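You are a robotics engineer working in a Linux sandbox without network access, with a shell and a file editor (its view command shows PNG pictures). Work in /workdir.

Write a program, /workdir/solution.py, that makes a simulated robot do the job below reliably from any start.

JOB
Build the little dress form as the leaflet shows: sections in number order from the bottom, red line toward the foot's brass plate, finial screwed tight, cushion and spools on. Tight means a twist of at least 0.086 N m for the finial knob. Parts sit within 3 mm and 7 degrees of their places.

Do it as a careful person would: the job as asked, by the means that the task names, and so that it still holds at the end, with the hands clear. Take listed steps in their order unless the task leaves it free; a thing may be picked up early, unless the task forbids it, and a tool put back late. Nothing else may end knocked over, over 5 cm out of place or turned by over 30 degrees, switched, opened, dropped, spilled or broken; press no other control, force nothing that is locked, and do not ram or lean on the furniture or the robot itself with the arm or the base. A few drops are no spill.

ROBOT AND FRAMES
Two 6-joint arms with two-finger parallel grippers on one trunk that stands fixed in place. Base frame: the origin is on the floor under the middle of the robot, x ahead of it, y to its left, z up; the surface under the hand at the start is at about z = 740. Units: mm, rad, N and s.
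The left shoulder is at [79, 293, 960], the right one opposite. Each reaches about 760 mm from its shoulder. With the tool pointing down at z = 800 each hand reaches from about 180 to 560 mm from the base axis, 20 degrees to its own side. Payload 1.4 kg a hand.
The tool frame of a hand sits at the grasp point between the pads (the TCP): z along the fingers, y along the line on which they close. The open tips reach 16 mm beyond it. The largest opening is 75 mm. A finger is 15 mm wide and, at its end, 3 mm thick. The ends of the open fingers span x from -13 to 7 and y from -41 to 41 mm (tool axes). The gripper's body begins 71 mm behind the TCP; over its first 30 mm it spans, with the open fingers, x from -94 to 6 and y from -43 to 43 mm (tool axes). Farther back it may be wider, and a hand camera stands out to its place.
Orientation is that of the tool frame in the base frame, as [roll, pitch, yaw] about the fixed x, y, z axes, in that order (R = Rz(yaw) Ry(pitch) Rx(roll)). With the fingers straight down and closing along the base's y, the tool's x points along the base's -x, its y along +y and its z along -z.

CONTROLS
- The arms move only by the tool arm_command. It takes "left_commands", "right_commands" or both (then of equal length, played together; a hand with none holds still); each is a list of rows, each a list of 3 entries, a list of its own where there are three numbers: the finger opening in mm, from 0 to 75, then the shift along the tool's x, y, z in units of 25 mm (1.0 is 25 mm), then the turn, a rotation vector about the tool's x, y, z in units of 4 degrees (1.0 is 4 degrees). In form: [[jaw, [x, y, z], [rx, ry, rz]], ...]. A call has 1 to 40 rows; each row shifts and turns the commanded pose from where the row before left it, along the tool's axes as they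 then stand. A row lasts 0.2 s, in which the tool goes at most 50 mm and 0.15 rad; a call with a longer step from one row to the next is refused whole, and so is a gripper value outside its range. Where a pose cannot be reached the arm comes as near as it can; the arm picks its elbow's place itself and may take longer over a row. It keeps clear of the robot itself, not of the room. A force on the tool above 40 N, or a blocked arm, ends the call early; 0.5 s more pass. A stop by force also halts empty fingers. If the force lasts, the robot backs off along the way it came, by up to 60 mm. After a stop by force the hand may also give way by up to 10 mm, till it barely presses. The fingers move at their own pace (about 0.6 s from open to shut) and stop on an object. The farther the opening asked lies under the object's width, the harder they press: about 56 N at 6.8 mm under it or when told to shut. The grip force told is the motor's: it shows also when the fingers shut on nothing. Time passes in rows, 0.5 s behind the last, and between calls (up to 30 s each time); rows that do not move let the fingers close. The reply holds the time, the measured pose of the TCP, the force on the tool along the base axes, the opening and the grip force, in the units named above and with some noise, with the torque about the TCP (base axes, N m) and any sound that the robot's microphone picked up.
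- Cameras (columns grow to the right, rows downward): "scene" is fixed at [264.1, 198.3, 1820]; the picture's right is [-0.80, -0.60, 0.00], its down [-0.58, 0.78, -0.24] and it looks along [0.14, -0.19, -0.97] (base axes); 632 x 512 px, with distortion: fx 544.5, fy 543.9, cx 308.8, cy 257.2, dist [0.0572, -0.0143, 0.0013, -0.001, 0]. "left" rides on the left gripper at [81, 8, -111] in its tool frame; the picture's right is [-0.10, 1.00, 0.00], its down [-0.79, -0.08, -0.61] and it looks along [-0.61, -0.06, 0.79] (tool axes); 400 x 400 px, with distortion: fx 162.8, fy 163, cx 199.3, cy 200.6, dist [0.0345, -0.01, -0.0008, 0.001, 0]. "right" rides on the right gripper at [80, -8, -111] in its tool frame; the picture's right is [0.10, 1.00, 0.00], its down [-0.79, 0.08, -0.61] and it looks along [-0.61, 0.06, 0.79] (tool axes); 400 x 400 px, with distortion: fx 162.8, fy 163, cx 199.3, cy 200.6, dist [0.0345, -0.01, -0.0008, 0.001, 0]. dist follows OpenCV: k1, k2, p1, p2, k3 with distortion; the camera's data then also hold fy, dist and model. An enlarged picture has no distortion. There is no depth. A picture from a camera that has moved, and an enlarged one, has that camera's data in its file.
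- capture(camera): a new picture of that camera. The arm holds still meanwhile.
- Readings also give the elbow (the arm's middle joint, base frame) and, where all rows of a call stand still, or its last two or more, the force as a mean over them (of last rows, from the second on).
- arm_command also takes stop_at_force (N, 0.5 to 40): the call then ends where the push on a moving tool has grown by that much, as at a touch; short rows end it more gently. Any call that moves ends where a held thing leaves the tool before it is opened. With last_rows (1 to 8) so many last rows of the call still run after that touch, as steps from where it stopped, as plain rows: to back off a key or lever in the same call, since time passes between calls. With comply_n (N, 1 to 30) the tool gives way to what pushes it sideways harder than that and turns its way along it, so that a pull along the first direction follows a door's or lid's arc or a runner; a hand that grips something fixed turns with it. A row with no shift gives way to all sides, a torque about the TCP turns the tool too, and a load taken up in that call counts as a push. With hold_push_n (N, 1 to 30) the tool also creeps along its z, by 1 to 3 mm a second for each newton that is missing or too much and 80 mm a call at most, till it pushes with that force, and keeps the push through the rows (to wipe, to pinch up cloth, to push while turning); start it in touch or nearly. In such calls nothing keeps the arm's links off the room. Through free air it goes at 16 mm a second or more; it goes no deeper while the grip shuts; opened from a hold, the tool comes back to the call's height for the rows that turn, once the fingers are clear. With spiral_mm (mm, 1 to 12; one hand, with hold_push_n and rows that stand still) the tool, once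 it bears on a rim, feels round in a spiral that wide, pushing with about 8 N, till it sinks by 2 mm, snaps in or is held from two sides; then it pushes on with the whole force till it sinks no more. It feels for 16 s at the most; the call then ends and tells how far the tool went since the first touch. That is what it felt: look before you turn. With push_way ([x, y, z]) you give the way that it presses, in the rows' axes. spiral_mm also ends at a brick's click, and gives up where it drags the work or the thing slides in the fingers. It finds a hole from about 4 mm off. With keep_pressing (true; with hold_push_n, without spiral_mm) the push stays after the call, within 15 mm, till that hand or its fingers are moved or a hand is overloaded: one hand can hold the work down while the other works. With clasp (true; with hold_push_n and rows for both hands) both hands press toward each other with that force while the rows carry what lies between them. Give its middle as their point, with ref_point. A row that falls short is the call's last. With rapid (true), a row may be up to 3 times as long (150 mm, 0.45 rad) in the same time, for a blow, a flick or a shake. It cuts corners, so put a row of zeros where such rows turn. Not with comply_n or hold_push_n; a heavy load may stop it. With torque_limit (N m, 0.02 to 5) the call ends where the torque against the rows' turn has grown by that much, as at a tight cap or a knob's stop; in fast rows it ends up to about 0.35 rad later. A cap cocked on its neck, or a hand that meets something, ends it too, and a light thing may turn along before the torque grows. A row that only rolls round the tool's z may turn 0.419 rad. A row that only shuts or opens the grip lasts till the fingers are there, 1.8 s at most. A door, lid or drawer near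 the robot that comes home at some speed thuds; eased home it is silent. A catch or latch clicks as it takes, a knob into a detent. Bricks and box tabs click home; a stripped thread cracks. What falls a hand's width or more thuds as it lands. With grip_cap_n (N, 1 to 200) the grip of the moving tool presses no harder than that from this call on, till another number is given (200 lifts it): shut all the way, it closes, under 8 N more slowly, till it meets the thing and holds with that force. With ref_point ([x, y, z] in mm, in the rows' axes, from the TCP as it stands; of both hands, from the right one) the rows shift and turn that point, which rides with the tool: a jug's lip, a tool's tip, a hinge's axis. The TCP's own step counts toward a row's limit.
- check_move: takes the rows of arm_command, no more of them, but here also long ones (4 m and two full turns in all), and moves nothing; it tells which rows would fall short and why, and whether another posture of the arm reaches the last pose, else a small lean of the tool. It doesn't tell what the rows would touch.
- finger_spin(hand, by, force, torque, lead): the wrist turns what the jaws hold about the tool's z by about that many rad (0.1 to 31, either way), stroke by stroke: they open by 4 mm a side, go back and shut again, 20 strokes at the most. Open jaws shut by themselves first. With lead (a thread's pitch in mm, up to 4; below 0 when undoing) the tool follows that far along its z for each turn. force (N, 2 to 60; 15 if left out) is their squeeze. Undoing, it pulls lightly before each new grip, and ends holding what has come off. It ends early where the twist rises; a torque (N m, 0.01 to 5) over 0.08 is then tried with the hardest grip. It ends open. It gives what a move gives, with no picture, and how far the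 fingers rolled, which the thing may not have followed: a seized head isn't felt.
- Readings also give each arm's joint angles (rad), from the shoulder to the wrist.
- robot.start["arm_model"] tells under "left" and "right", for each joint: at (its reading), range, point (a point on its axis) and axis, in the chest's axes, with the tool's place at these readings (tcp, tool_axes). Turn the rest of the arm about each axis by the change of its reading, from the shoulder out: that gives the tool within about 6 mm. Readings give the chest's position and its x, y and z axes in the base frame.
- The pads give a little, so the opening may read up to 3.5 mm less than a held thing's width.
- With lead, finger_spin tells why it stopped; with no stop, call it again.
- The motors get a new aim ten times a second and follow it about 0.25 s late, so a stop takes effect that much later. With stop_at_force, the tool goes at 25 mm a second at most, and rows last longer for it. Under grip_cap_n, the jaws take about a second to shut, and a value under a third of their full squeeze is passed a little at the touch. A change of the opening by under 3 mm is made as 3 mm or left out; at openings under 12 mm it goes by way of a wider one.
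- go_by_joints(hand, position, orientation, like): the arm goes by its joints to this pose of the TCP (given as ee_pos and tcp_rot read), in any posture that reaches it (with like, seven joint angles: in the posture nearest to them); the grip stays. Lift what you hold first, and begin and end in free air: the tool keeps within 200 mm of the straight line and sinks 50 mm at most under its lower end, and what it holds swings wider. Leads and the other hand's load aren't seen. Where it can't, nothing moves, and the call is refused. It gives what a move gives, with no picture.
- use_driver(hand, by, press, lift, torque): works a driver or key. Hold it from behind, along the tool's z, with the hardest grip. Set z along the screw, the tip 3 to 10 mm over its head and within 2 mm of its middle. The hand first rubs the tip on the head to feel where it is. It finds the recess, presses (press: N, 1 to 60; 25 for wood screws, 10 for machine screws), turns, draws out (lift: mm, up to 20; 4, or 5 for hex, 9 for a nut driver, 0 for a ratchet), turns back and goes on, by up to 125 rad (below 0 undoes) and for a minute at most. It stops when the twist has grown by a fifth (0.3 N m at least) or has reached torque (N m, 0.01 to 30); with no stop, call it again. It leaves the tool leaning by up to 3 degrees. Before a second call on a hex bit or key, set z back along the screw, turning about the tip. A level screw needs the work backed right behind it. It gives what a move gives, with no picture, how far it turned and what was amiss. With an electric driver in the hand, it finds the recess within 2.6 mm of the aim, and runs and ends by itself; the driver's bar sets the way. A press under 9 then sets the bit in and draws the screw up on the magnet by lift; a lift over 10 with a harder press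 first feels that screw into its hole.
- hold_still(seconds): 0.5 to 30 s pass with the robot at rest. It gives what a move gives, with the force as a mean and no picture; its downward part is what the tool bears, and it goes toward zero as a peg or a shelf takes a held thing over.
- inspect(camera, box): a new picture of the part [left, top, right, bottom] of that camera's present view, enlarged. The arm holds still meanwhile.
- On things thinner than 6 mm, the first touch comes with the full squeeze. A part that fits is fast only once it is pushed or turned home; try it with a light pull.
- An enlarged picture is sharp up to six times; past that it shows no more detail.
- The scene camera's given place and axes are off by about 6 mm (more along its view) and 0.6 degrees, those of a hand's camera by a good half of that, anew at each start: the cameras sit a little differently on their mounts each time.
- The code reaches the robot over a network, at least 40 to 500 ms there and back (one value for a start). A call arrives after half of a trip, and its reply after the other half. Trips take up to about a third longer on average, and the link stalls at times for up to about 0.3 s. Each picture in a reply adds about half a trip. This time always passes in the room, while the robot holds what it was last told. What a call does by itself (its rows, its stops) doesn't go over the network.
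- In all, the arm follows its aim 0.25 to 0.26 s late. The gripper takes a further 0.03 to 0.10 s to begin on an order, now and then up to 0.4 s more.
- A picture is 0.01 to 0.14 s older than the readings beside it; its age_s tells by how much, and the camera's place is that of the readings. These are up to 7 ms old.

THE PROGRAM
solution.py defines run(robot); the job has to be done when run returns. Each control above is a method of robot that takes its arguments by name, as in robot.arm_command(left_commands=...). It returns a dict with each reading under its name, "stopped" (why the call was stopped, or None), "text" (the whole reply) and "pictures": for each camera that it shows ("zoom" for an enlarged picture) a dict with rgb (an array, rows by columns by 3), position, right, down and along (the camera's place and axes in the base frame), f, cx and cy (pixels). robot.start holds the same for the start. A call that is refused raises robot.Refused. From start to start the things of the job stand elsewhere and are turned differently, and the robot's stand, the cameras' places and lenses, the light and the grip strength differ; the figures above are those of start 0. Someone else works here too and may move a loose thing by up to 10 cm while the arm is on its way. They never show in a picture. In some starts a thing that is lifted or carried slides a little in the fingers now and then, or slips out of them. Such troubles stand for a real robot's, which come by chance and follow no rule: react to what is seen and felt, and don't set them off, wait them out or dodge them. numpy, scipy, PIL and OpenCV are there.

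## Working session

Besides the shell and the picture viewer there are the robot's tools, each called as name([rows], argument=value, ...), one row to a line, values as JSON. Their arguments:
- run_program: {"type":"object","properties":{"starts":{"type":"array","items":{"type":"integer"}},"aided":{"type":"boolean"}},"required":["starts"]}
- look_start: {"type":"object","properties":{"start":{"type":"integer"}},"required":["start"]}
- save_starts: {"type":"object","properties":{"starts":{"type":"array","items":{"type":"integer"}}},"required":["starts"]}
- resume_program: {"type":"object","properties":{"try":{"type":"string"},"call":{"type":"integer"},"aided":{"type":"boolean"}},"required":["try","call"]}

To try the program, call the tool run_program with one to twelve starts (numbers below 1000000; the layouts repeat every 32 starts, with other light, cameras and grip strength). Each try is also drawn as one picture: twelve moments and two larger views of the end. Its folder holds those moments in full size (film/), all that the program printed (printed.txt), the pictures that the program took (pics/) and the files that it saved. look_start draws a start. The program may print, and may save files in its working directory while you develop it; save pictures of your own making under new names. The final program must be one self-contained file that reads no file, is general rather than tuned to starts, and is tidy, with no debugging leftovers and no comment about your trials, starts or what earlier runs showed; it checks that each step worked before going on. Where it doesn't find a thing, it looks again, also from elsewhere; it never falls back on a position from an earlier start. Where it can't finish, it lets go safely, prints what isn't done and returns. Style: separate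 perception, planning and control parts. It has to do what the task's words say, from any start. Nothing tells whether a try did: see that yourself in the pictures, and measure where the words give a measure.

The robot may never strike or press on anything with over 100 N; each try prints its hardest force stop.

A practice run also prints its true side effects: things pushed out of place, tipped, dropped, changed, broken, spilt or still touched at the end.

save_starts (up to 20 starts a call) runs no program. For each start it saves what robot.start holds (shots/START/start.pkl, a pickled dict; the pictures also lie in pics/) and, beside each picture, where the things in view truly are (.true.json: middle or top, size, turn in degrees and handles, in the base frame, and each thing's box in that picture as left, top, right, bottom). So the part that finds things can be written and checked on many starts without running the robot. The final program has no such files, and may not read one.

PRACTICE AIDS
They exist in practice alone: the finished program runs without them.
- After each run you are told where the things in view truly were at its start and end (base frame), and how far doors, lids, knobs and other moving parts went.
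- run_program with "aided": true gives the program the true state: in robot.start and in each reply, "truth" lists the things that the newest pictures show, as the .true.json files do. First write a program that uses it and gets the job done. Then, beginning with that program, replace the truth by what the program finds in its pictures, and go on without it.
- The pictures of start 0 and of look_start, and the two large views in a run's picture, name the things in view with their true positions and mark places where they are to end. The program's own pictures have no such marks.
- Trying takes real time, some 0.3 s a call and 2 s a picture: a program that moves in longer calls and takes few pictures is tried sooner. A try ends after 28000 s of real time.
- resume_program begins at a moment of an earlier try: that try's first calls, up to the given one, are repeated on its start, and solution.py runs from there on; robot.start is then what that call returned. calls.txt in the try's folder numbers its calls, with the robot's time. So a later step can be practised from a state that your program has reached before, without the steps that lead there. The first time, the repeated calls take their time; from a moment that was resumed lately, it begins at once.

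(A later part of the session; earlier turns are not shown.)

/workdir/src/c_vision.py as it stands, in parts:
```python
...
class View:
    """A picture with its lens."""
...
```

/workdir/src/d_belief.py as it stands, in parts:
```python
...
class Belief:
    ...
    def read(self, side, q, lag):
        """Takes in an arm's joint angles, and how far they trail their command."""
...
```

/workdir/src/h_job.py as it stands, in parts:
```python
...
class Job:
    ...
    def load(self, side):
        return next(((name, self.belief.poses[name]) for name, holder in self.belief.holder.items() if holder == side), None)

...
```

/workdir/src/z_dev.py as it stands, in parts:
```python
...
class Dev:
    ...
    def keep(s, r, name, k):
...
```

```bash
cd /workdir; cat src/e_eyes.py src/g_control.py
```

```text
from d_belief import *

# ======================================================================================================
# Perception: looking through a wrist camera
# ======================================================================================================

CELL = 2.5
MAP_X, MAP_Y = np.arange(100, 950, CELL), np.arange(-800, 800, CELL)
MAP_POINTS = np.stack(np.meshgrid(MAP_X, MAP_Y, [TABLE], indexing="ij"), -1)[:, :, 0]


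def note(*words):
    pass


class Eye:
    """Takes the pictures of one wrist camera and turns them into beliefs."""

    def __init__(self, robot, belief, arm):
        self.robot, self.belief, self.arm, self.side = robot, belief, arm, arm.side
        self.wide = View.of(robot.start["pictures"][self.side])
        self.felts, self.tried, self.records = [], [], []

    def develop(self, picture):
        self.arm.read_camera(pose(np.array([picture["right"], picture["down"], picture["along"]]).T,
                                  picture["position"]))
        return View.of(picture)

    def glance(self):
        self.wide = self.develop(self.robot.capture(camera=self.side)["pictures"][self.side])
        return self.wide

    def pixels(self, points):
        """Where points of the room show in the whole picture."""
        return self.wide.project(carry(inv(self.belief.camera(self.side)), points))

    def zoom(self, points, border):
        """An enlarged picture of the points with a border (mm) round them."""
        pixels = np.clip(self.pixels(points), 0, 400)
        distance = norm(np.mean(points, 0) - self.belief.camera(self.side)[:3, 3])
        middle = (pixels.min(0) + pixels.max(0)) / 2
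        half = np.clip(np.ptp(pixels, axis=0).max() / 2 + border * self.wide.focal[0] / distance, 34, 199)
        u, v = np.clip(middle, half, 400 - half)
        box = [int(u - half), int(v - half), int(u + half), int(v + half)]
        return self.develop(self.robot.inspect(camera=self.side, box=box)["pictures"]["zoom"])

    def hand_solids(self):
        T = inv(self.belief.mount(self.side))
        return [(shape, T) for shape in PALM + finger_shapes(round(self.arm.gap))]

    def part_solids(self, *left_out):
        T = inv(self.belief.camera(self.side))
        return [(SHAPES[name], T @ self.belief.where(name)) for name in self.belief.poses if name not in left_out]

    @property
    def felt(self):
        return np.median(self.felts, 0)

    def learn_felt(self, view):
        """The felt's colour is the commonest one in the middle of the table."""
        points = MAP_POINTS[(abs(MAP_POINTS[..., 0] - 430) < 180) & (abs(MAP_POINTS[..., 1]) < 480)][::7]
        pixels = self.pixels(points)
        u, v = pixels[view.holds(pixels) & (pixels[:, 1] < 175)].astype(int).T
        if len(u) > 300:
            self.felts.append(np.median(colour_features(view.image[v, u]), 0))

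    def check_fingers(self):
        """Finds the open fingers in the picture, which tells how the camera sits on the hand."""
        view = self.zoom(carry(self.belief.hand(self.side), OPEN_FINGERS.vertices[OPEN_FINGERS.vertices[:, 2] > -25]), 3)
        seen, slopes = self.belief.expect(self.side, None)
        doubt, palm = self.belief.doubt(slopes), [(shape, seen) for shape in PALM]
        slack = float(np.clip(3 * math.sqrt(doubt[0, 0]), 2, 7))
        sighting = Sighting(view, OPEN_FINGERS, seen, doubt, palm, False, slack)
        ok = sighting.quality > 0.45 and self.belief.absorb(self.side, None, sighting)
        note("fingers", self.side, sighting, ok)
        return ok

    def measure(self, view, name, on_felt=True, least=0.5):
        """Refines a part's pose from a picture; tells whether it shows where it is believed to be."""
        shape, (seen, slopes) = SHAPES[name], self.belief.expect(self.side, name)
        doubt, start = self.belief.doubt(slopes), seen
        spread = math.sqrt(np.trace(doubt[:3, :3]) + np.trace(doubt[3:5, 3:5]) * shape.radius ** 2
                           + (name not in ROUND) * doubt[5, 5] * shape.radius ** 2)
        if spread > 4:
            start = Colouring(view, self.felt, self.hand_solids()).climb(shape, seen, 2 * doubt)[0]
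        sighting = Sighting(view, shape, seen, doubt, self.hand_solids() + self.part_solids(name), on_felt,
                            min(1.5 + 1.5 * spread, 6), start)
        ok = sighting.quality > least and sighting.support > 10 and self.belief.absorb(self.side, name, sighting)
        note("measure", name, sighting, ok, spread)
        return ok

    def in_sight(self, name):
        """The share of a part that the whole picture shows past the hand."""
        points = carry(self.belief.expect(self.side, name)[0], SHAPES[name].patches[::4])
        shown = self.wide.holds(self.wide.project(points), 3) & (points[:, 2] > 30)
        rays = points / np.maximum(points[:, 2:], 1)
        return np.mean(shown & (cast(rays, self.hand_solids())[0] > points[:, 2]))

    def table_masks(self, view, camera, height, hand, parts):
        """Which map cells, lifted to a height, show in a picture, which show felt, and which a known part."""
        points = carry(inv(camera), MAP_POINTS + UP * height)
        pixels = view.project(points)
        bare = felt_share(colour_features(cv2.GaussianBlur(view.image, (0, 0), 0.7)) - self.felt)
        layers = sample(np.dstack([view.silhouette(hand, 4), bare, view.silhouette(parts, 2)]).astype(np.float32),
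                        pixels)
        steep = camera[2, 3] - TABLE > 0.5 * norm(points, axis=2)
        shown = view.holds(pixels, 2) & (points[..., 2] > 30) & (layers[..., 0] < 0.5) & steep
        return shown, shown & (layers[..., 1] > 0.5), shown & (layers[..., 2] > 0.5)

    def strangers(self, view):
        """Places and half widths of things on the felt that no known part explains, nearest first."""
        camera = self.belief.camera(self.side)
        shown, bare, known = self.table_masks(view, camera, 10, self.hand_solids(), self.part_solids())
        depth = cv2.distanceTransform((shown & ~bare & ~known).astype(np.uint8), cv2.DIST_L2, 5) * CELL
        depth = cv2.GaussianBlur(depth, (0, 0), 1.5)

        def share(mask, reach):
            return cv2.blur(mask.astype(np.float32), (int(2 * reach / CELL),) * 2)

        peaks = (depth == ndimage.maximum_filter(depth, 15)) & (depth > 6.5) & (depth < 80)
        peaks &= (share(shown, 38) > 0.97) & (share(bare | known, 110) > 0.35 * share(shown, 110))
        peaks &= (abs(MAP_POINTS[..., 0] - 510) < 320) & (abs(MAP_POINTS[..., 1]) < 660)
        found = zip(MAP_POINTS[peaks] + UP * 10, depth[peaks])
        return sorted(found, key=lambda item: norm(item[0] - camera[:3, 3]))

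    def candidates(self, colouring, spot):
        """The best rated standing pose of each kind of part that covers a spot."""
        camera, rated = self.belief.camera(self.side), []
        for name, shape in SHAPES.items():
            ray = spot - camera[:3, 3]
            base = spot + ray / ray[2] * (TABLE + min(shape.middle[2], shape.patches[:, 2].mean()) - spot[2])
            yaws = [0.0] if name in ROUND or name == "pole" else np.arange(6) * math.pi / 6
            steps = np.linspace(-0.28, 0.28, 9) * shape.size
            poses = np.array([standing(base[0], base[1], yaw) for yaw in yaws]).repeat(81, 0)
            poses[:, :2, 3] += np.tile(list(itertools.product(steps, steps)), (len(yaws), 1))
            poses = inv(camera) @ poses
            start = poses[colouring.rate(shape, poses).argmax()]
            spread = [0.04 * shape.size] * 2 + [0, 0, 0, 0.2 * (len(yaws) > 1)]
            seen, rating = colouring.climb(shape, start, np.diag(np.square(spread)), 60, 3)
            rated.append((rating, name, camera @ seen))
        return sorted(rated, key=lambda item: -item[0])

    def identify(self, spot, half_width):
        """Looks closely at a spot; gives the name and the sighting of the part that fits there best."""
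        reach = 105 if half_width > 36 else 66 if half_width > 16 else 55
        view = self.zoom(spot + reach * np.array([[1, 0, 0], [-1, 0, 0], [0, 1, 0], [0, -1, 0]]), 0)
        others = self.hand_solids() + self.part_solids()
        rated = self.candidates(Colouring(view, self.felt, others), spot)
        camera, fits = self.belief.camera(self.side), []
        for rating, name, T in rated[:5]:
            if rating <= max(0.72 * rated[0][0], 0):
                break
            turns = [0] if name in ROUND else [0, 0.52, 1.05] if name == "pole" else [0, math.pi]
            for turn in turns:
                trial = copy.deepcopy(self.belief)
                trial.put(name, T @ pose(rz(turn)), on_table(20, 0.3))
                seen, slopes = trial.expect(self.side, name)
                sighting = Sighting(view, SHAPES[name], seen, trial.doubt(slopes), others, True, 5.0)
                fits.append((sighting.quality + 0.2 * sighting.marked, name, sighting, rating / rated[0][0]))
        fits.sort(key=lambda fit: -fit[0])
        note("identify", spot, half_width, fits)
        return fits[0][1:3] if fits else (None, None)

    def adopt(self, name, sighting):
        """Takes a newly seen part into the belief, standing on the table."""
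        camera = self.belief.camera(self.side)
        T = camera @ sighting.pose
        ray = T[:3, 3] - camera[:3, 3]
        x, y, _ = camera[:3, 3] + ray * (TABLE - camera[2, 3]) / ray[2]
        self.belief.put(name, standing(x, y, heading(T)), on_table(30, 0.3))
        if not self.belief.absorb(self.side, name, sighting):
            self.belief.forget(name)
        return name in self.belief.poses

    def sweep(self):
        """Takes a whole picture, refines the parts in it and names the things that are new."""
        view = self.glance()
        self.learn_felt(view)
        self.records.append((view, self.belief.camera(self.side), self.hand_solids()))
        for name in sorted(self.belief.poses, key=lambda name: -SHAPES[name].size):
            if self.in_sight(name) > 0.9:
                self.measure(view, name)
        seen_here = []
        while len(self.belief.poses) < len(SHAPES):
            spots = [(spot, width) for spot, width in self.strangers(view)
                     if all(norm(spot - other) > 25 for other in seen_here)
                     and sum(norm(spot - other) < 30 for other in self.tried) < 2]
            if not spots:
                break
            seen_here.append(spots[0][0])
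            name, sighting = self.identify(*spots[0])
            if not (name and sighting.quality > 0.6 and name not in self.belief.poses
                    and self.adopt(name, sighting)):
                self.tried.append(spots[0][0])
        return view


def chart_table(eyes, belief):
    """From the whole pictures so far: the mask of the table top, and points on all things that aren't parts."""
    levels = [4, 14, 26, 42, 62, 90, 130, 180, 250]
    clear = np.zeros((len(levels), *MAP_POINTS.shape[:2]), bool)
    foreign = np.zeros(MAP_POINTS.shape[:2], bool)
    watched = foreign.copy()
    for eye in eyes:
        for view, camera, hand in eye.records:
            parts = [(SHAPES[name], inv(camera) @ T) for name, T in belief.poses.items()]
            for level, height in enumerate(levels[:-1]):
                shown, bare, known = eye.table_masks(view, camera, height, hand, parts)
                clear[level] |= bare
                if level == 0:
                    foreign |= shown & ~bare & ~known
                    watched |= shown
    clear[-1] = True
    labels = ndimage.label(ndimage.binary_opening(clear[0], iterations=2))[0]
    felt = labels == np.bincount(labels[labels > 0]).argmax()
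    top = cv2.fillConvexPoly(np.zeros(felt.shape, np.uint8), cv2.convexHull(cv2.findNonZero(felt.astype(np.uint8))), 1) > 0
    taken = np.zeros(felt.shape, np.uint8)
    for name, T in belief.poses.items():
        cells = (carry(T, SHAPES[name].vertices)[:, 1::-1] - [MAP_Y[0], MAP_X[0]]) / CELL
        cv2.fillConvexPoly(taken, cv2.convexHull(np.round(cells).astype(np.int32)), 1)
    blocked = (foreign | ~watched) & ~clear[0] & ~ndimage.binary_dilation(taken, iterations=3)
    blocked = ndimage.binary_opening(blocked & (ndimage.binary_erosion(top, iterations=4) | (MAP_POINTS[..., 0] > 480)))
    heights = np.array(levels)[clear.argmax(0)] * blocked
    points = []
    for height in range(4, 250, 8):
        solid = heights > height
        rim = solid & ~(ndimage.binary_erosion(solid, border_value=1) & (heights > height + 8))
        points.append(MAP_POINTS[rim][::2 if height < 60 else 5] + UP * height)
    return top & ~blocked, np.vstack(points)
from f_planning import *

# ======================================================================================================
# Control
# ======================================================================================================

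# How far each joint trails its command, by friction, once it has moved.
FRICTION = np.array([0.005, 0.0135, 0.007, 0.008, 0.008, 0.0065])


class Setback(Exception):
    """A step did not work out as planned."""


class Arm:
    """Moves one arm along joint paths and keeps the belief up with its readings."""

    def __init__(self, robot, belief, side):
        self.robot, self.belief, self.side = robot, belief, side
        self.jaw, self.camera_offsets = WIDEST, []
        self.aim = self.read_joints(robot.start)
        self.take(robot.start)

    def read_joints(self, reply):
        q = np.delete(reply[f"{self.side}_joint angles"], 2) - np.array([0, 0, 1, 1, 1, 0]) * math.pi / 2
        return q * [-1, 1, 1, 1, -1, -1] if self.side == "left" else q

    def take(self, reply):
        self.q, self.gap = self.read_joints(reply), reply[f"{self.side}_finger_gap"]
        self.force, self.stopped = np.array(reply[f"{self.side}_force"]), reply["stopped"]
        self.fresh = True
        if self.stopped:
            self.aim = self.q
        self.belief.read(self.side, self.q, self.aim - self.q)

    def read_camera(self, camera):
        """A picture's camera pose is a finer reading than the joints', but for a fixed offset."""
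        T = camera @ inv(MOUNT[self.side])
        if self.fresh:
            self.camera_offsets.append(T[:3, 3] - forward(self.side, self.q)[:3, 3])
        T[:3, 3] -= np.mean(self.camera_offsets, 0)
        self.q, self.fresh = joints(self.side, T)[0], False
        self.belief.read(self.side, self.q, self.aim - self.q)

    def jump(self, q):
        """Goes by joints through free air; afterwards the robot's command is known exactly."""
        T, self.aim = forward(self.side, q), q
        self.take(self.robot.go_by_joints(hand=self.side, position=T[:3, 3].tolist(),
                                          orientation=Rotation.from_matrix(T[:3, :3]).as_euler("xyz").tolist()))

    def play(self, aims, **options):
        """Plays one row for each aim; tells whether all of them ran."""
        for first in range(0, len(aims), 40):
            poses = [forward(self.side, q) for q in [self.aim, *aims[first:first + 40]]]
            steps = [twist(inv(A) @ B) for A, B in zip(poses, poses[1:])]
            rows = [[float(self.jaw), (step[:3] / 25).tolist(), (step[3:] / math.radians(4)).tolist()]
                    for step in steps]
            self.aim = aims[first:first + 40][-1]
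            self.take(self.robot.arm_command(**{f"{self.side}_commands": rows}, **options))
            if self.stopped:
                return False
        return True

    def follow(self, path, speed=200.0):
        """Follows a chain of joint postures, easing in and out, at up to a speed in mm/s."""
        fine = np.vstack([np.linspace(a, b, 12, endpoint=False) for a, b in zip([self.aim, *path], path)] + [path[-1]])
        poses = [forward(self.side, q) for q in fine]
        steps = np.array([twist(inv(A) @ B) for A, B in zip(poses, poses[1:])])
        lengths = np.maximum(norm(steps[:, :3], axis=1), 330 * norm(steps[:, 3:], axis=1))
        way = np.concatenate([[0], np.cumsum(lengths + 1e-6)])
        count = int(way[-1] / (0.2 * speed)) + 2
        pace = np.minimum(np.minimum(np.arange(count), np.arange(count)[::-1]) / 2 + 0.5, 1)
        marks = np.cumsum(pace) / pace.sum() * way[-1]
        return self.play(list(np.column_stack([np.interp(marks, way, angles) for angles in fine.T])))

    def lead(self, goal):
        """The command that brings the joints from where they are to a goal, allowing for their friction."""
        need, lag = goal - self.q, self.aim - self.q
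        way = np.sign(need)
        ahead = np.clip(lag * way, 0.75 * FRICTION, 2.5 * FRICTION)
        return np.where(abs(need) > 0.0008, goal + way * ahead, self.aim)

    def glide(self, T, speed=60.0):
        """Takes the tool straight to a true pose."""
        now = self.belief.hand(self.side)
        count = int(norm(T[:3, 3] - now[:3, 3]) / 15) + 1
        path = np.array([self.belief.readings_for(self.side, blend(now, T, (k + 1) / count))[0] for k in range(count)])
        if joints(self.side, forward(self.side, path[-1]))[1] < 0:
            raise Setback("a pose is out of reach")
        return self.follow(list(path + self.lead(path[-1]) - path[-1]), speed)

    def miss(self, T, point=(0, 0, 0)):
        """How far a point that rides on the tool is from where a tool pose would have it."""
        return carry(T, point) - carry(self.belief.hand(self.side), point)

    def settle(self, T, across, along, tries=4):
        """Glides to a pose and mends what is left, till it is met sideways and in height."""
        for _ in range(tries):
            if not self.glide(T):
                return False
            miss = self.miss(T)
            note("settle", miss)
            if norm(miss[:2]) < across and abs(miss[2]) < along:
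                break
        return True

    def grip(self, jaw, force=200):
        self.jaw = jaw
        return self.play([self.aim] * 3, grip_cap_n=force)
```

```bash
cd /workdir; cat src/f_planning.py
```

```text
from e_eyes import *

# ======================================================================================================
# Planning
# ======================================================================================================

# Each part in the leaflet's order: its place on the foot, and how far above that it starts to engage.
PLACES = {"foot": (shift(0, 0, 0), 0.0), "blue spool": (shift(-PIN, 0, 12), 34.4), "cushion": (shift(0, 0, 12), 20.0),
          "yellow spool": (shift(PIN, 0, 12), 34.4), "pole": (shift(0, 0, 14), 18.0),
          "hem board": (shift(0, 0, 94), 12.7),
          **{name: (shift(0, 0, 112 + SECTION * i), PEG) for i, name in enumerate(SECTIONS + ["shoulder"])},
          "neck": (shift(0, 0, 280), 25.8), "finial": (shift(0, 0, 298), 7.8)}
ORDER = list(PLACES)
TILTS = (0.1, 0.25, 0.38, 0.48, 0.58, 0.68, 0.76, 0.82, 0.87, 0.92, 0.97, 1.03, 1.1)
HOVER = 45.0

Grasp = collections.namedtuple("Grasp", "hand width opening cost")
Move = collections.namedtuple("Move", "name side grasp target")


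def holds_of(name, firm):
    """Where a part can be pinched: x, height of the fingertips, directions (None: any) and a cost."""
    lengthwise, square_on = [0, math.pi], list(np.arange(4) * math.pi / 2)
    askew = [a + b for a in lengthwise for b in (-0.45, -0.22, 0.22, 0.45)]
    pegs = [(x, SHAPES[name].height - PEG + 1.2, None, 5 - r / 2) for x, r in PEGS]
    best, others = {
        "foot": ((0, 14.5, square_on, 0), []),
        "pole": ((0, 81.2, square_on, 0), [(0, 62, None, 1)]),
        "blue spool": ((0, 12, None, 0), [(0, 20, None, 0.5)]),
        "yellow spool": ((0, 12, None, 0), [(0, 20, None, 0.5)]),
        "cushion": ((0, 3, None, 0), []),
        "neck": ((0, 3, None, 0), [(0, 8, None, 0.5)]),
        "finial": ((0, 2, None, 0), [(0, 14, None, 0.5)]),
        "hem board": ((0, 4, lengthwise, 0), [(0, 4, askew, 1.5), *pegs]),
        "shoulder": ((0, 2.2, lengthwise, 0), [(0, 25, None, 1)]),
    }.get(name, ((0, 3, lengthwise, 0), [(0, 3, askew, 1.5), *pegs]))
    return [best] if firm else [best, *others]


@functools.lru_cache(None)
def grasps_of(name, firm):
    """Hand poses in the frame of an upright part. Firm ones are good for building with."""
    grasps, skin = [], SHAPES[name].skin
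    for x, height, azimuths, cost in holds_of(name, firm):
        within = skin[(skin[:, 2] > height - 0.5) & (skin[:, 2] < height + 16)]
        if x or name == "foot":
            within = within[norm(within[:, :2] - [x, 0], axis=1) < 15]
        if name == "foot":
            within = np.pad(square(10), ((0, 0), (0, 1)))
        for azimuth in np.arange(24) * math.tau / 24 if azimuths is None else azimuths:
            across = (within - [x, 0, 0]) @ rz(azimuth)[:, 1]
            width = np.ptp(across)
            shorts = [0.0] if firm or width < 25 or name == "pole" else [0.0, 0.12 * width, 0.22 * width]
            for tilt, short in itertools.product(TILTS, shorts):
                if width < WIDEST - 7 and (not short or tilt > 0.7):
                    c, s = math.cos(tilt), math.sin(tilt)
                    offset = [-10 * s - c - short, (across.min() + across.max()) / 2, height + TIP * c + FINGER_FRONT * s]
                    grasps.append(Grasp(tool([x, 0, 0] + rz(azimuth) @ offset, azimuth, tilt), width,
                                        min(width + 20, WIDEST), cost + 20 * short / width + 2 * abs(tilt - 0.4)))
    return grasps


def box_distance(*beyond):
    """Distance to a box, from how far points lie beyond it along each axis."""
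    beyond = np.array(beyond)
    return np.sqrt((np.maximum(beyond, 0) ** 2).sum(0)) + np.minimum(beyond.max(0), 0)


def rod_distance(points, a, b, radius):
    share = np.clip((points - a) @ (b - a) / ((b - a) @ (b - a)), 0, 1)
    return norm(points - a - share[:, None] * (b - a), axis=1) - radius


def finger_distance(points, gap):
    """Distance from points in the tool's frame to the fingers."""
    x, y, z = points.T
    levels, *faces = np.array(FINGER).T
    back, inner, outer = (np.interp(z, levels, face) for face in faces)
    y = abs(y) - gap / 2
    return box_distance(np.maximum(x - FINGER_FRONT, 0.74 * (back - x)), np.maximum(inner - y, y - outer),
                        np.maximum(z - TIP, levels[0] - z))


def body_distance(points, side, gap):
    """Distance from points in the tool's frame to the palm, the motor and the camera."""
    x, y, z = points.T
    palm = box_distance(abs(x + 42) - 52, abs(y) - max(45, gap / 2 + 24), abs(z + 80) - 22)
    motor = rod_distance(points, np.array([-44, 0, -101.0]), -HAND, 36)
    camera = MOUNT[side][:3, 3]
    stalk = rod_distance(points, np.array([-20, 0, -135.0]), camera, 9)
    return np.min([palm, motor, stalk, norm(points - camera, axis=1) - 19], 0)


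class Room:
    """The things to keep clear of, as points."""

    def __init__(self, belief, fixtures, things):
        self.belief = belief
        self.points = np.vstack([fixtures] + [carry(T, SHAPES[name].skin) for name, T in things])
        self.tall = self.points[self.points[:, 2] > TABLE + 70][::3]

    def clearance(self, side, q, gap, load=None, low=False):
        """The least distance from an arm and its load (name, pose in the hand) to anything.

        With low, the fingertips and the load may come down to the table.
        """
        T = self.belief.hand(side, q)
        offsets = self.points - carry(T, [0, 0, -70])
        points = carry(inv(T), self.points[np.einsum("ij,ij->i", offsets, offsets) < 190 ** 2])
        corners = [(x, y * (gap / 2 + w), z) for x, w, z in ((7, 3, TIP), (-4.5, 3, TIP), (-94, 23, -53), (12, 23, -58))
                   for y in (-1, 1)]
        heights = carry(T, corners)[:, 2] - TABLE
        least = [60.0, heights[:4].min() + 30 * low, heights[4:].min(), (T @ MOUNT[side])[2, 3] - TABLE - 17]
        if len(points):
            least += [finger_distance(points, gap).min(), body_distance(points, side, gap).min() - 3]
        if load and not low:
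            shape = SHAPES[load[0]]
            least.append(carry(T @ load[1], shape.vertices)[:, 2].min() - TABLE)
            if len(points):
                x, y, z = carry(inv(load[1]), points).T
                a, b, c = np.maximum(shape.high, -shape.low)
                rim = (np.hypot(x / a, y / b) - 1.05) * b
                least.append(box_distance(rim, np.maximum(z - c, -z)).min())
        if len(self.tall):
            _, _, elbow, wrist, knuckle, _ = chain(side, q)[1]
            least += [rod_distance(self.tall, a, b, 48).min() for a, b in ((elbow, wrist), (wrist, knuckle))]
        return min(least)

    def reaches(self, side, T, gap, rise):
        """The clearance on the way straight down to a tool pose from a height; below zero if out of reach."""
        least = 60.0
        for height in (0, rise, rise / 2):
            q, margin = self.belief.readings_for(side, shift(0, 0, height) @ T)
            if margin < 0.03:
                return -1.0
            least = min(least, self.clearance(side, q, gap, low=True), 4 + 60 * margin)
            if least < 0:
                break
        return least

    def route(self, side, start, goal, gap, load=None):
        """Joint postures that lead from start to goal clear of everything, or None."""
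        nodes = [start, goal]
        for q in (start, goal):
            T = forward(side, q)
            inward = (SHOULDER[side] - T[:3, 3]) * [1, 1, 0]
            for pull, rise in itertools.product((0, 0.15, 0.35), (0, 35, 90, 160, 250)):
                q, margin = joints(side, shift(*(inward * pull + UP * rise)) @ T)
                if margin > 0.05 and (pull or rise):
                    nodes.append(q)
        nodes += [posture(side, bearing, 250, 1000, 0, 0.3) for bearing in (-0.5, 0.0, 0.5)]
        room = [self.clearance(side, q, gap, load) for q in nodes]
        marks = np.array([carry(forward(side, q), [(0, 0, 0), (80, 0, -110), (-90, 0, -60)]) for q in nodes])
        lengths = norm(marks[:, None] - marks[None], axis=3).max(2)

        @functools.lru_cache(None)
        def free(a, b, wanted):
            shares = np.linspace(0, 1, int(lengths[a, b] / 16) + 3)[1:-1]
            for share in shares[np.argsort(abs(shares - 0.5))]:
                needed = min(wanted, room[a] - 2 + 0.15 * share * lengths[a, b],
                             room[b] - 2 + 0.15 * (1 - share) * lengths[a, b])
                if self.clearance(side, nodes[a] + share * (nodes[b] - nodes[a]), gap, load) < needed:
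                    return False
            return True

        for wanted in (24, 12):
            vias = [i for i in range(2, len(nodes)) if room[i] > wanted]
            routes = [(0, *via, 1) for count in range(3) for via in itertools.permutations(vias, count)]
            routes.sort(key=lambda route: sum(lengths[a, b] + 15 for a, b in zip(route, route[1:])))
            for route in routes:
                if all(free(a, b, wanted) for a, b in zip(route, route[1:])):
                    return [nodes[i] for i in route[1:]]
        return None


def posture(side, bearing, distance, height, turn, tilt):
    """Joints for a hand at a bearing and distance from its shoulder; the right arm mirrors the left."""
    sign = SIDES[side]
    position = SHOULDER[side] * [1, 1, 0] + rz(sign * bearing) @ [distance, 0, height]
    return joints(side, tool(position, sign * (bearing + turn), tilt))[0]


def crowding(clearance):
    """What it costs to work with little room."""
    return 12 / clearance if clearance > 3 else math.inf


class Planner:
    """Chooses the site for the form, and which hand takes a part how and where to."""

    def __init__(self, belief, top, fixtures):
        self.belief, self.fixtures = belief, fixtures
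        self.free = cv2.distanceTransform(top.astype(np.uint8), cv2.DIST_L2, 5) * CELL
        sites = [standing(x, y, math.pi / 2) for x in (345, 330, 360) for y in (0, -25, 25, -50, 50)]
        rim = np.pad(oval(100, 70), ((0, 0), (0, 1)))
        self.site = max(sites, key=lambda T: min(self.elbow_room(carry(T, rim)).min(), 20))

    def elbow_room(self, points):
        """How far points of the table are from its edges and from things that aren't parts."""
        cells = np.round((points[..., :2] - [MAP_X[0], MAP_Y[0]]) / CELL).astype(int)
        cells = np.clip(cells, 0, np.array(self.free.shape) - 1)
        return self.free[cells[..., 0], cells[..., 1]]

    def room(self, *left_out, ghosts=()):
        """The room as believed, with ghosts of parts where they are to end."""
        things = [(name, T) for name, T in self.belief.poses.items()
                  if name not in left_out and name not in self.belief.holder]
        return Room(self.belief, self.fixtures, things + [(name, self.site @ PLACES[name][0]) for name in ghosts])

    def in_the_way(self, name):
        """Whether a part lies where the foot is to stand or where the hands work round it."""
        x, y, _ = carry(inv(self.site) @ self.belief.where(name), SHAPES[name].vertices).T
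        return np.hypot(x / 112, y / 85).min() < (1.6 if name == "pole" else 1)

    def places_on_form(self, name):
        """The poses, all alike, in which a part may end."""
        turns = 24 if name in ROUND else {"pole": 4, "foot": 2}.get(name, 1)
        return [(self.site @ PLACES[name][0] @ pose(rz(math.tau * k / turns)), 0.0) for k in range(turns)]

    def places_on_table(self, name, side):
        """Free spots near a part, and turns there, from which it is easily taken for building."""
        shape, now = SHAPES[name], self.belief.where(name)
        spots = MAP_POINTS[::8, ::8].reshape(-1, 3)
        away = spots - SHOULDER[side]
        distance, bearing = norm(away[:, :2], axis=1), np.arctan2(away[:, 1], away[:, 0])
        others = self.room(name, ghosts=["foot"]).points
        others = cKDTree(others[others[:, 2] < TABLE + 60, :2])
        space = np.minimum(others.query(spots[:, :2], distance_upper_bound=200)[0], self.elbow_room(spots)) - shape.radius
        costs = (norm(spots - now[:3, 3], axis=1) / 250 + 45 / np.clip(space, 1, 60) + abs(distance - 380) / 200
                 + np.maximum(260 - norm(spots - self.site[:3, 3], axis=1), 0) / 25)
        costs[(space < 18) | (distance < 230) | (distance > 540) | (abs(bearing) > 0.8)] = math.inf
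        building = 0.0 if side == "right" else math.pi
        building += heading(self.site) - math.pi / 2
        places = []
        for _ in range(10):
            best = costs.argmin()
            if costs[best] == math.inf:
                break
            for turn in np.arange(-9, 9) * math.pi / 9:
                awkward = 0 if name in ROUND or name == "pole" else min(abs(turn) ** 3 / 3, 4)
                places.append((standing(*spots[best, :2], bearing[best] + turn - building), costs[best] + awkward))
            costs[norm(spots - spots[best], axis=1) < 50] = math.inf
        return places

    def plan(self, name, onto_form, ghosts=(), shunned=()):
        """The best move of a part onto the form, or else to a handier spot on the table; None if there is none."""
        now, skin = self.belief.where(name), SHAPES[name].skin
        room, best, best_cost = self.room(name, ghosts=ghosts), None, math.inf
        below = [ghost for ghost in ghosts if ORDER.index(ghost) < ORDER.index(name)]
        goal_room = self.room(name, ghosts=below) if onto_form else room
        rise = PLACES[name][1] + 14 if onto_form and name != "foot" else 25
        for side in SIDES:
            if norm(now[:2, 3] - SHOULDER[side][:2]) > 790:
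                continue
            targets = self.places_on_form(name) if onto_form else self.places_on_table(name, side)
            options = []
            for grasp in grasps_of(name, onto_form):
                q, margin = joints(side, shift(*(SHOULDER[side] - now[:3, 3]) * [0.02, 0.02, 0]) @ now @ grasp.hand)
                if margin > 0:
                    again = sum(side == other.side and norm(grasp.hand[:3, :3] - other.grasp.hand[:3, :3]) < 0.3
                                for other in shunned)
                    options.append((grasp.cost + 0.15 * q[5] ** 2 + 0.2 / (margin + 0.1) + 2 * again, grasp))
            cheapest = min([cost for _, cost in targets], default=math.inf)
            for cost, grasp in sorted(options, key=lambda option: option[0]):
                if cost + cheapest + 0.6 > best_cost:
                    break
                points = carry(inv(grasp.hand), skin)
                if min(finger_distance(points, grasp.opening).min() - 0.5,
                       body_distance(points, side, grasp.opening).min() - 5) < 0:
                    continue
                cost += crowding(room.reaches(side, now @ grasp.hand, grasp.opening, HOVER))
                if cost + cheapest > best_cost or cost == math.inf:
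                    continue
                ends = []
                for target, extra in targets:
                    q, margin = joints(side, shift(0, 0, rise) @ target @ grasp.hand)
                    if margin > 0.02:
                        ends.append((extra + 0.15 * q[5] ** 2 + 0.3 / (margin + 0.1), target))
                for extra, target in sorted(ends, key=lambda end: end[0])[:12]:
                    if cost + extra + 0.2 > best_cost:
                        break
                    extra += crowding(goal_room.reaches(side, target @ grasp.hand, grasp.width + 12, rise))
                    if cost + extra < best_cost:
                        best, best_cost = Move(name, side, grasp, target), cost + extra
        note("plan", name, onto_form, best and best.side, best_cost)
        return best
```

```bash
cd /workdir; cat src/h_job.py src/z_dev.py tmp/main_steps.py tmp/build.py
```

```text
from g_control import *

# ======================================================================================================
# The job
# ======================================================================================================

# Lookouts of the left arm, mirrored for the right: bearing and distance from the shoulder, height, turn, tilt.
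LOOKOUTS = [(0.0, 310, 1000, 0.0, 0.05), (0.35, 400, 980, -0.9, 0.25), (0.0, 450, 1000, 0.0, 0.3),
            (-0.25, 470, 940, 1.1, 0.35), (-0.6, 480, 990, 0.45, 0.42), (-0.8, 340, 980, -0.6, 0.1),
            (-0.8, 400, 950, -0.75, 0.4)]
PARKED = (0.6, 230, 1000, 0.0, 0.2)


class Job:
    def __init__(self, robot):
        self.belief = Belief()
        self.arms = {side: Arm(robot, self.belief, side) for side in SIDES}
        self.eyes = {side: Eye(robot, self.belief, arm) for side, arm in self.arms.items()}
        self.busy, self.built = None, []

    def survey(self):
        for side, arm in self.arms.items():
            arm.jump(posture(side, *PARKED))
        for side, arm in self.arms.items():
            for number, lookout in enumerate(LOOKOUTS):
                arm.follow([posture(side, *lookout)])
                if number < 2:
                    self.eyes[side].check_fingers()
                self.eyes[side].sweep()
            arm.follow([posture(side, *PARKED)])
        self.planner = Planner(self.belief, *chart_table(self.eyes.values(), self.belief))

    def load(self, side):
        return next(((name, self.belief.poses[name]) for name, holder in self.belief.holder.items() if holder == side), None)

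    def travel(self, side, q, speed=200.0):
        """Takes an arm through the room to a posture, after parking the other."""
        if self.busy not in (None, side):
            self.park()
        self.busy, arm = side, self.arms[side]
        route = self.planner.room().route(side, arm.q, q, max(arm.gap, arm.jaw), self.load(side))
        if route is None:
            raise Setback("no free way")
        route[-1] = q + np.sign(q - [arm.q, *route][-2]) * 0.75 * FRICTION
        if not arm.follow(route, speed):
            raise Setback(arm.stopped)

    def park(self):
        if self.busy:
            parked = posture(self.busy, *PARKED)
            self.travel(self.busy, parked)
            self.arms[self.busy].jump(parked)
            self.busy = None

    def above(self, side, T, *heights):
        """Joints for the first of some heights above a tool pose that is in reach."""
        for height in heights:
            q, margin = self.belief.readings_for(side, shift(0, 0, height) @ T)
            if margin > 0.02:
                return q
        raise Setback("a pose is out of reach")

    def look(self, side, *names, border=8, on_felt=True):
        """Measures some parts in one enlarged picture; tells for each whether it showed as believed."""
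        eye = self.eyes[side]
        view = eye.zoom(np.vstack([carry(self.belief.where(name), SHAPES[name].vertices) for name in names]), border)
        return [eye.measure(view, name, on_felt) for name in names]

    def pick(self, move):
        name, side, grasp = move.name, move.side, move.grasp
        arm, belief = self.arms[side], self.belief
        arm.jaw = grasp.opening
        self.travel(side, self.above(side, belief.where(name) @ grasp.hand, HOVER + 15, HOVER))
        belief.loosen(name, on_table(1.5, 0.03))
        if not self.look(side, name, border=14)[0]:
            raise Setback(f"the {name} isn't where it was")
        T = belief.where(name) @ grasp.hand
        arm.settle(shift(0, 0, 12) @ T, 2.0, 4.0, 2)
        arm.settle(T, 1.5, 1.0)
        held = inv(belief.hand(side)) @ belief.where(name)
        held[1, 3] = inv(grasp.hand)[1, 3]
        arm.grip(0)
        note("gripped", name, "gap", arm.gap, "width", grasp.width, "force", arm.force, "moved", arm.miss(T))
        belief.put(name, held, [1.5, 1.5, 1.5, 0.04, 0.04, 0.04], side)
        arm.glide(shift(0, 0, 25) @ T)
        ok = self.look(side, name, border=10)[0]
        note("lifted", name, "gap", arm.gap, "force", arm.force, ok, "slid", twist(inv(held) @ belief.poses[name]) * [1, 1, 1, 57, 57, 57])
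        if not ok:
            raise Setback(f"the {name} isn't in the hand")

    def hand_for(self, name, target):
        """The tool pose that gives a held part a pose; a round part keeps its present turn."""
        if name in ROUND:
            target = target @ pose(rz(heading(inv(target) @ self.belief.where(name))))
        return target @ inv(self.belief.poses[name])

    def release(self, name, side, spread):
        arm, belief = self.arms[side], self.belief
        T = belief.where(name)
        arm.grip(min(arm.gap + 14, WIDEST))
        belief.put(name, T, spread)

    def set_down(self, move):
        name, side = move.name, move.side
        arm, belief = self.arms[side], self.belief
        self.travel(side, self.above(side, move.target @ inv(belief.poses[name]), 25, 15), 120)
        T = self.hand_for(name, move.target)
        arm.settle(shift(0, 0, 5) @ T, 3.0, 3.0, 2)
        arm.settle(shift(0, 0, -0.5) @ T, 5.0, 1.2, 3)
        self.release(name, side, on_table(2, 0.04))
        now = belief.poses[name]
        belief.poses[name] = standing(*now[:2, 3], heading(now))
        arm.glide(shift(0, 0, HOVER) @ belief.hand(side))
        if not self.look(side, name, border=12)[0]:
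            raise Setback(f"the {name} isn't where it was put")

    def fit(self, move):
        name, side = move.name, move.side
        arm, belief = self.arms[side], self.belief
        under = "foot" if name in ORDER[1:5] else ORDER[ORDER.index(name) - 1]
        entry = PLACES[name][1]
        relative = inv(PLACES[under][0]) @ PLACES[name][0]
        turn = pose(rz(heading(inv(belief.where(under) @ relative) @ move.target)))
        if name not in ROUND:
            turn = pose(rz(round(heading(turn) / (math.pi / 2)) * math.pi / 2))

        def hand(height):
            return self.hand_for(name, belief.where(under) @ relative @ turn @ shift(0, 0, height))

        self.travel(side, self.above(side, belief.where(under) @ relative @ turn @ inv(belief.poses[name]),
                                     entry + 30, entry + 20, entry + 12), 120)
        belief.loosen(name, [0.7, 0.7, 0.7, 0.02, 0.02, 0.02])
        belief.loosen(under, [0.7, 0.7, 0.2, 0.005, 0.005, 0.01])
        note("hover", self.look(side, name, under, on_felt=False))
        point = belief.poses[name][:3, 3]
        arm.settle(hand(entry + 8), 1.5, 3.0, 2)
        for k in range(6):
            arm.glide(hand(entry + 3))
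            seen = self.look(side, name, under, on_felt=False)
            miss = arm.miss(hand(entry + 3), point)
            note("align", seen, miss, twist(inv(belief.hand(side)) @ hand(entry + 3))[3:] * 57)
            if norm(miss[:2]) < 0.6:
                break
        for height in (entry - 2, entry / 2 - 1, -1.5, -1.5):
            arm.glide(hand(height), 25)
            note("down", height, arm.miss(hand(0), point), "force", arm.force)
        self.look(side, name, under, on_felt=False)
        note("seated", twist(inv(belief.where(under) @ relative @ turn) @ belief.where(name)) * [1, 1, 1, 57, 57, 57])
        self.release(name, side, [1.5, 1.5, 1.5, 0.03, 0.03, 0.03])
        arm.glide(shift(0, 0, 28) @ belief.hand(side))
        seen = self.look(side, name, under, on_felt=False)
        note("left", seen, twist(inv(belief.where(under) @ relative @ turn) @ belief.where(name)) * [1, 1, 1, 57, 57, 57])

    def stage(self, name, ghosts):
        move = self.planner.plan(name, False, ghosts)
        if move is None:
            raise Setback(f"no hand can take the {name}")
        self.pick(move)
        self.set_down(move)

    def place_foot(self):
        for name in ORDER[1:]:
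            if self.planner.in_the_way(name):
                self.stage(name, [])
        move = self.planner.plan("foot", True)
        self.pick(move)
        self.set_down(move)
        self.planner.site = self.belief.where("foot").copy()

    def lay_out(self):
        for name in sorted(ORDER[1:], key=lambda name: self.belief.where(name)[0, 3]):
            for _ in range(3):
                if self.planner.plan(name, True, ORDER[1:ORDER.index(name)]):
                    break
                self.stage(name, [])

    def add(self, name):
        move = self.planner.plan(name, True)
        self.pick(move)
        self.fit(move)

    def work(self):
        self.survey()


def run(robot):
    Job(robot).work()
from h_job import *
import os, pickle, time, traceback, glob
np.set_printoptions(precision=1, suppress=True, linewidth=200)
class Dev:
    """recording wrapper (development only)"""
    def __init__(s, robot):
        s.robot = robot; s.start = robot.start; s.Refused = robot.Refused; s.log = []; s.n = 0; s.pic = 0; s.truth = {}; s.t = 0
        s.keep(robot.start, 'start', {})
    def keep(s, r, name, k):
        if 'time' in r: s.t = r['time']
        if r.get('truth'):
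            sp = 0
            for t in r['truth']:
                key = t['name']
                if 'spool' in key: key += str(sp); sp += 1
                s.truth[key] = t
            s.last_truth = r['truth']
        r = dict(r)
        if r.get('pictures'): r['pictures'] = {c: {**p, 'rgb': None} for c, p in r['pictures'].items()}
        s.log.append((name, k, r))
    def __getattr__(s, name):
        if name.startswith('__'): raise AttributeError(name)
        def call(**k):
            r = getattr(s.robot, name)(**k); s.n += 1
            if r.get('pictures'): s.pic += 1
            s.keep(r, name, k)
            if r.get('stopped'): note('STOPPED', name, r['stopped'])
            if 'sound' in r.get('text', '').lower() or 'heard' in r.get('text', '').lower(): note('TEXT', r['text'][:900])
            return r
        return call
DEV = {}
def _fmt(w):
    if isinstance(w, Sighting): return 'q=%.2f n=%.0f px=%.2f' % (w.quality, w.support, w.pixel)
    if isinstance(w, float): return '%.2f' % w
    if isinstance(w, list) and w and isinstance(w[0], tuple): return ' | '.join('%s %.2f r%.2f' % (f[1], f[0], f[3]) for f in w[:4])
    return str(w)
def _note(*words):
    r = DEV['robot']
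    extra = ''
    if words[0] in ('measure', 'fingers'): extra = ' chi=%.0f' % getattr(DEV['job'].belief, 'surprise', -1)
    print('[c%d p%d t%.0f]' % (r.n, r.pic, r.t), *[_fmt(w) for w in words], extra, file=DEV['out'], flush=True)
    sg = [w for w in words if isinstance(w, Sighting)] + [w[0][2] for w in words if isinstance(w, list) and w and isinstance(w[0], tuple)]
    if sg and hasattr(sg[0], 'outline'):
        o = sg[0].outline; e = o.errors(sg[0].pose)[0]
        DEV.setdefault('marks', []).append((r.pic, words[0], str(words[1])[:12], o.view.project(carry(sg[0].pose, o.points)).astype(np.float16), e.astype(np.float16), o.strength.astype(np.float16)))
def _install():
    import sys
    for m in list(sys.modules.values()):
        if getattr(m, '__file__', '') and '/workdir/src/' in (m.__file__ or '') and hasattr(m, 'note'): m.note = _note
    globals()['note'] = _note
TRUE = {'iron foot': 'foot', 'pin cushion ring': 'cushion', 'turned pole': 'pole', 'hem board': 'hem board', 'hem section': 'section 1', 'hip section': 'section 2', 'seat section': 'section 3', 'belly section': 'section 4', 'waist section': 'section 5', 'rib section': 'section 6', 'bust section': 'section 7', 'shoulder section': 'shoulder', 'neck piece': 'neck', 'finial knob': 'finial'}
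def compare(job, truth):
    sp = ['blue spool', 'yellow spool']; rows = []
    for t in truth:
        n = TRUE.get(t['name']) or (sp.pop(0) if 'spool' in t['name'] else None)
        if n is None: continue
        if n not in job.belief.poses: note('MISSING', n, t['centre']); continue
        V = SHAPES[n].vertices; T = job.belief.where(n); c = carry(T, (V.min(0) + V.max(0)) / 2)
        dy = 0 if n in ROUND else np.degrees(wrap(heading(T) - np.radians(t['yaw'])))
        if n == 'pole': dy = (dy + 45) % 90 - 45
        rows.append((n, c, c - t['centre'], dy))
    if len(rows) > 3:
        A = np.vstack([[[1, 0, -c[1]], [0, 1, c[0]]] for n, c, d, y in rows]); b = np.concatenate([d[:2] for n, c, d, y in rows]); w = np.ones(len(b))
        for _ in range(10): x = np.linalg.lstsq(A * w[:, None], b * w, rcond=None)[0]; w = 1 / np.sqrt(1 + (b - A @ x) ** 2)
        res = (b - A @ x).reshape(-1, 2)
        note('COMPARE gauge', x * [1, 1, 1e3], 'worst %.1f mm' % abs(res).max(), 'yaw %.1f' % max(abs(r[3]) for r in rows), [(r[0], e.round(1).tolist(), round(r[3], 1)) for r, e in zip(rows, res) if abs(e).max() > 1.5 or abs(r[3]) > 3].__repr__())
def run(robot):
    r = Dev(robot); DEV.update(robot=r, out=open(os.environ.get('DEVLOG', 'log.txt'), 'w')); _install(); t0 = time.process_time()
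    try:
        job = DEV['job'] = Job(r)
        dev_main(job, r)
    except Exception:
        traceback.print_exc(); note('CRASH', traceback.format_exc())
    finally:
        note('cpu', time.process_time() - t0)
        if not os.environ.get('DEVLOG'): pickle.dump(r.log, open('log.pkl', 'wb'))
        pickle.dump(DEV.get('marks', []), open(os.environ.get('DEVLOG', 'log.txt')[:-4] + '_marks.pkl', 'wb'))
def attach(job, r):
    for o in [job, *job.arms.values(), *job.eyes.values()]: o.robot = r
def save(job, r, tag, index):
    attach(job, None); recs = {s: e.records for s, e in job.eyes.items()}
    for e in job.eyes.values(): e.records = []
    try:
        state = dict(index=index, belief=job.belief.__dict__, arms={s: a.__dict__.copy() for s, a in job.arms.items()}, eyes={s: dict(felts=e.felts) for s, e in job.eyes.items()},
                     planner={k: v for k, v in job.planner.__dict__.items() if k != 'belief'}, job={k: v for k, v in job.__dict__.items() if k not in ('belief', 'arms', 'eyes', 'planner', 'robot')})
        for a in state['arms'].values(): a.pop('belief'); a.pop('robot')
        pickle.dump(state, open('ck_%04d_%s.pkl' % (r.n, tag.replace(' ', '')), 'wb'))
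    finally:
        attach(job, r)
        for s, e in job.eyes.items(): e.records = recs[s]
def restore(job, f):
    st = pickle.load(open(f, 'rb')); job.belief.__dict__.update(st['belief']); job.__dict__.update(st['job'])
    for s in SIDES: job.arms[s].__dict__.update(st['arms'][s]); job.eyes[s].__dict__.update(st['eyes'][s])
    job.planner = Planner.__new__(Planner); job.planner.__dict__.update(st['planner']); job.planner.belief = job.belief
    return st['index']
def run_steps(job, r, steps):
    first = 0
    if r.start.get('time', 1) > 0.5:
        f = open('/workdir/tmp/resume.txt').read().strip(); first = restore(job, f); r.n = int(f.split('ck_')[1][:4]); note('RESUMED', f)
    for i, (tag, fn) in enumerate(steps(job)):
        if i < first: continue
        note('=====', tag); fn()
        if tag == 'survey' and r.truth: compare(job, list(r.truth.values()))
        save(job, r, tag, i + 1)
def steps(job):
    yield 'survey', job.survey
    yield 'foot', job.place_foot
    yield 'layout', job.lay_out
    for n in ORDER[1:-1]: yield n, functools.partial(job.add, n)
def dev_main(job, r):
    run_steps(job, r, steps)
import sys,glob,re
# usage: build.py [dev_main_file]  (no argument: final program)
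files=sorted(f for f in glob.glob('/workdir/src/[a-y]_*.py'))
dev=sys.argv[1:] 
parts=[]
for f in files+(['/workdir/src/z_dev.py']+dev if dev else []):
    s=re.sub(r'^from [a-z]_\w+ import \*\n','',open(f).read(),flags=re.M).strip('\n')
    parts.append(s)
s='\n\n\n'.join(parts)+'\n'
if not dev:
    s=s.replace('def note(*words):\n    pass\n\n\n','')
    s=re.sub(r'^ *note\(.*\n','',s,flags=re.M)
open('/workdir/solution.py','w').write(s)
compile(s,'solution.py','exec'); print(len(s.splitlines()),'lines')
```

```bash
cd /workdir; python3 - <<'E'
import re
s=open('src/z_dev.py').read()
s=s.replace("eyes={s: dict(felts=e.felts) for s, e in job.eyes.items()}","eyes={s: dict(felts=e.felts, wide=View(e.wide.image[:1, :1], e.wide.focal, e.wide.centre, e.wide.lens).__dict__) for s, e in job.eyes.items()}")
s=s.replace("job.eyes[s].__dict__.update(st['eyes'][s])","job.eyes[s].__dict__.update(st['eyes'][s]); w = st['eyes'][s]['wide']; job.eyes[s].wide = View(np.zeros((400, 400, 3), np.float32), w['focal'], w['centre'], w['lens'])")
s=s.replace("""        s.keep(robot.start, 'start', {})
""","""        s.keep(robot.start, 'start', {})
        s.resumed = robot.start.get('time', 1) > 0.5
        if s.resumed: s.start = pickle.load(open('/workdir/shots/0/start.pkl', 'rb'))
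""")
s=s.replace("if r.start.get('time', 1) > 0.5:\n        f = open","if r.resumed:\n        f = open")
open('src/z_dev.py','w').write(s)
E
ls shots/0 shots | head -30; python3 tmp/build.py tmp/main_steps.py
```

```text
shots:
0
1
10
11
12
13
14
15
2
3
4
5
6
7
8
9

shots/0:
pics
start.pkl
1685 lines
```

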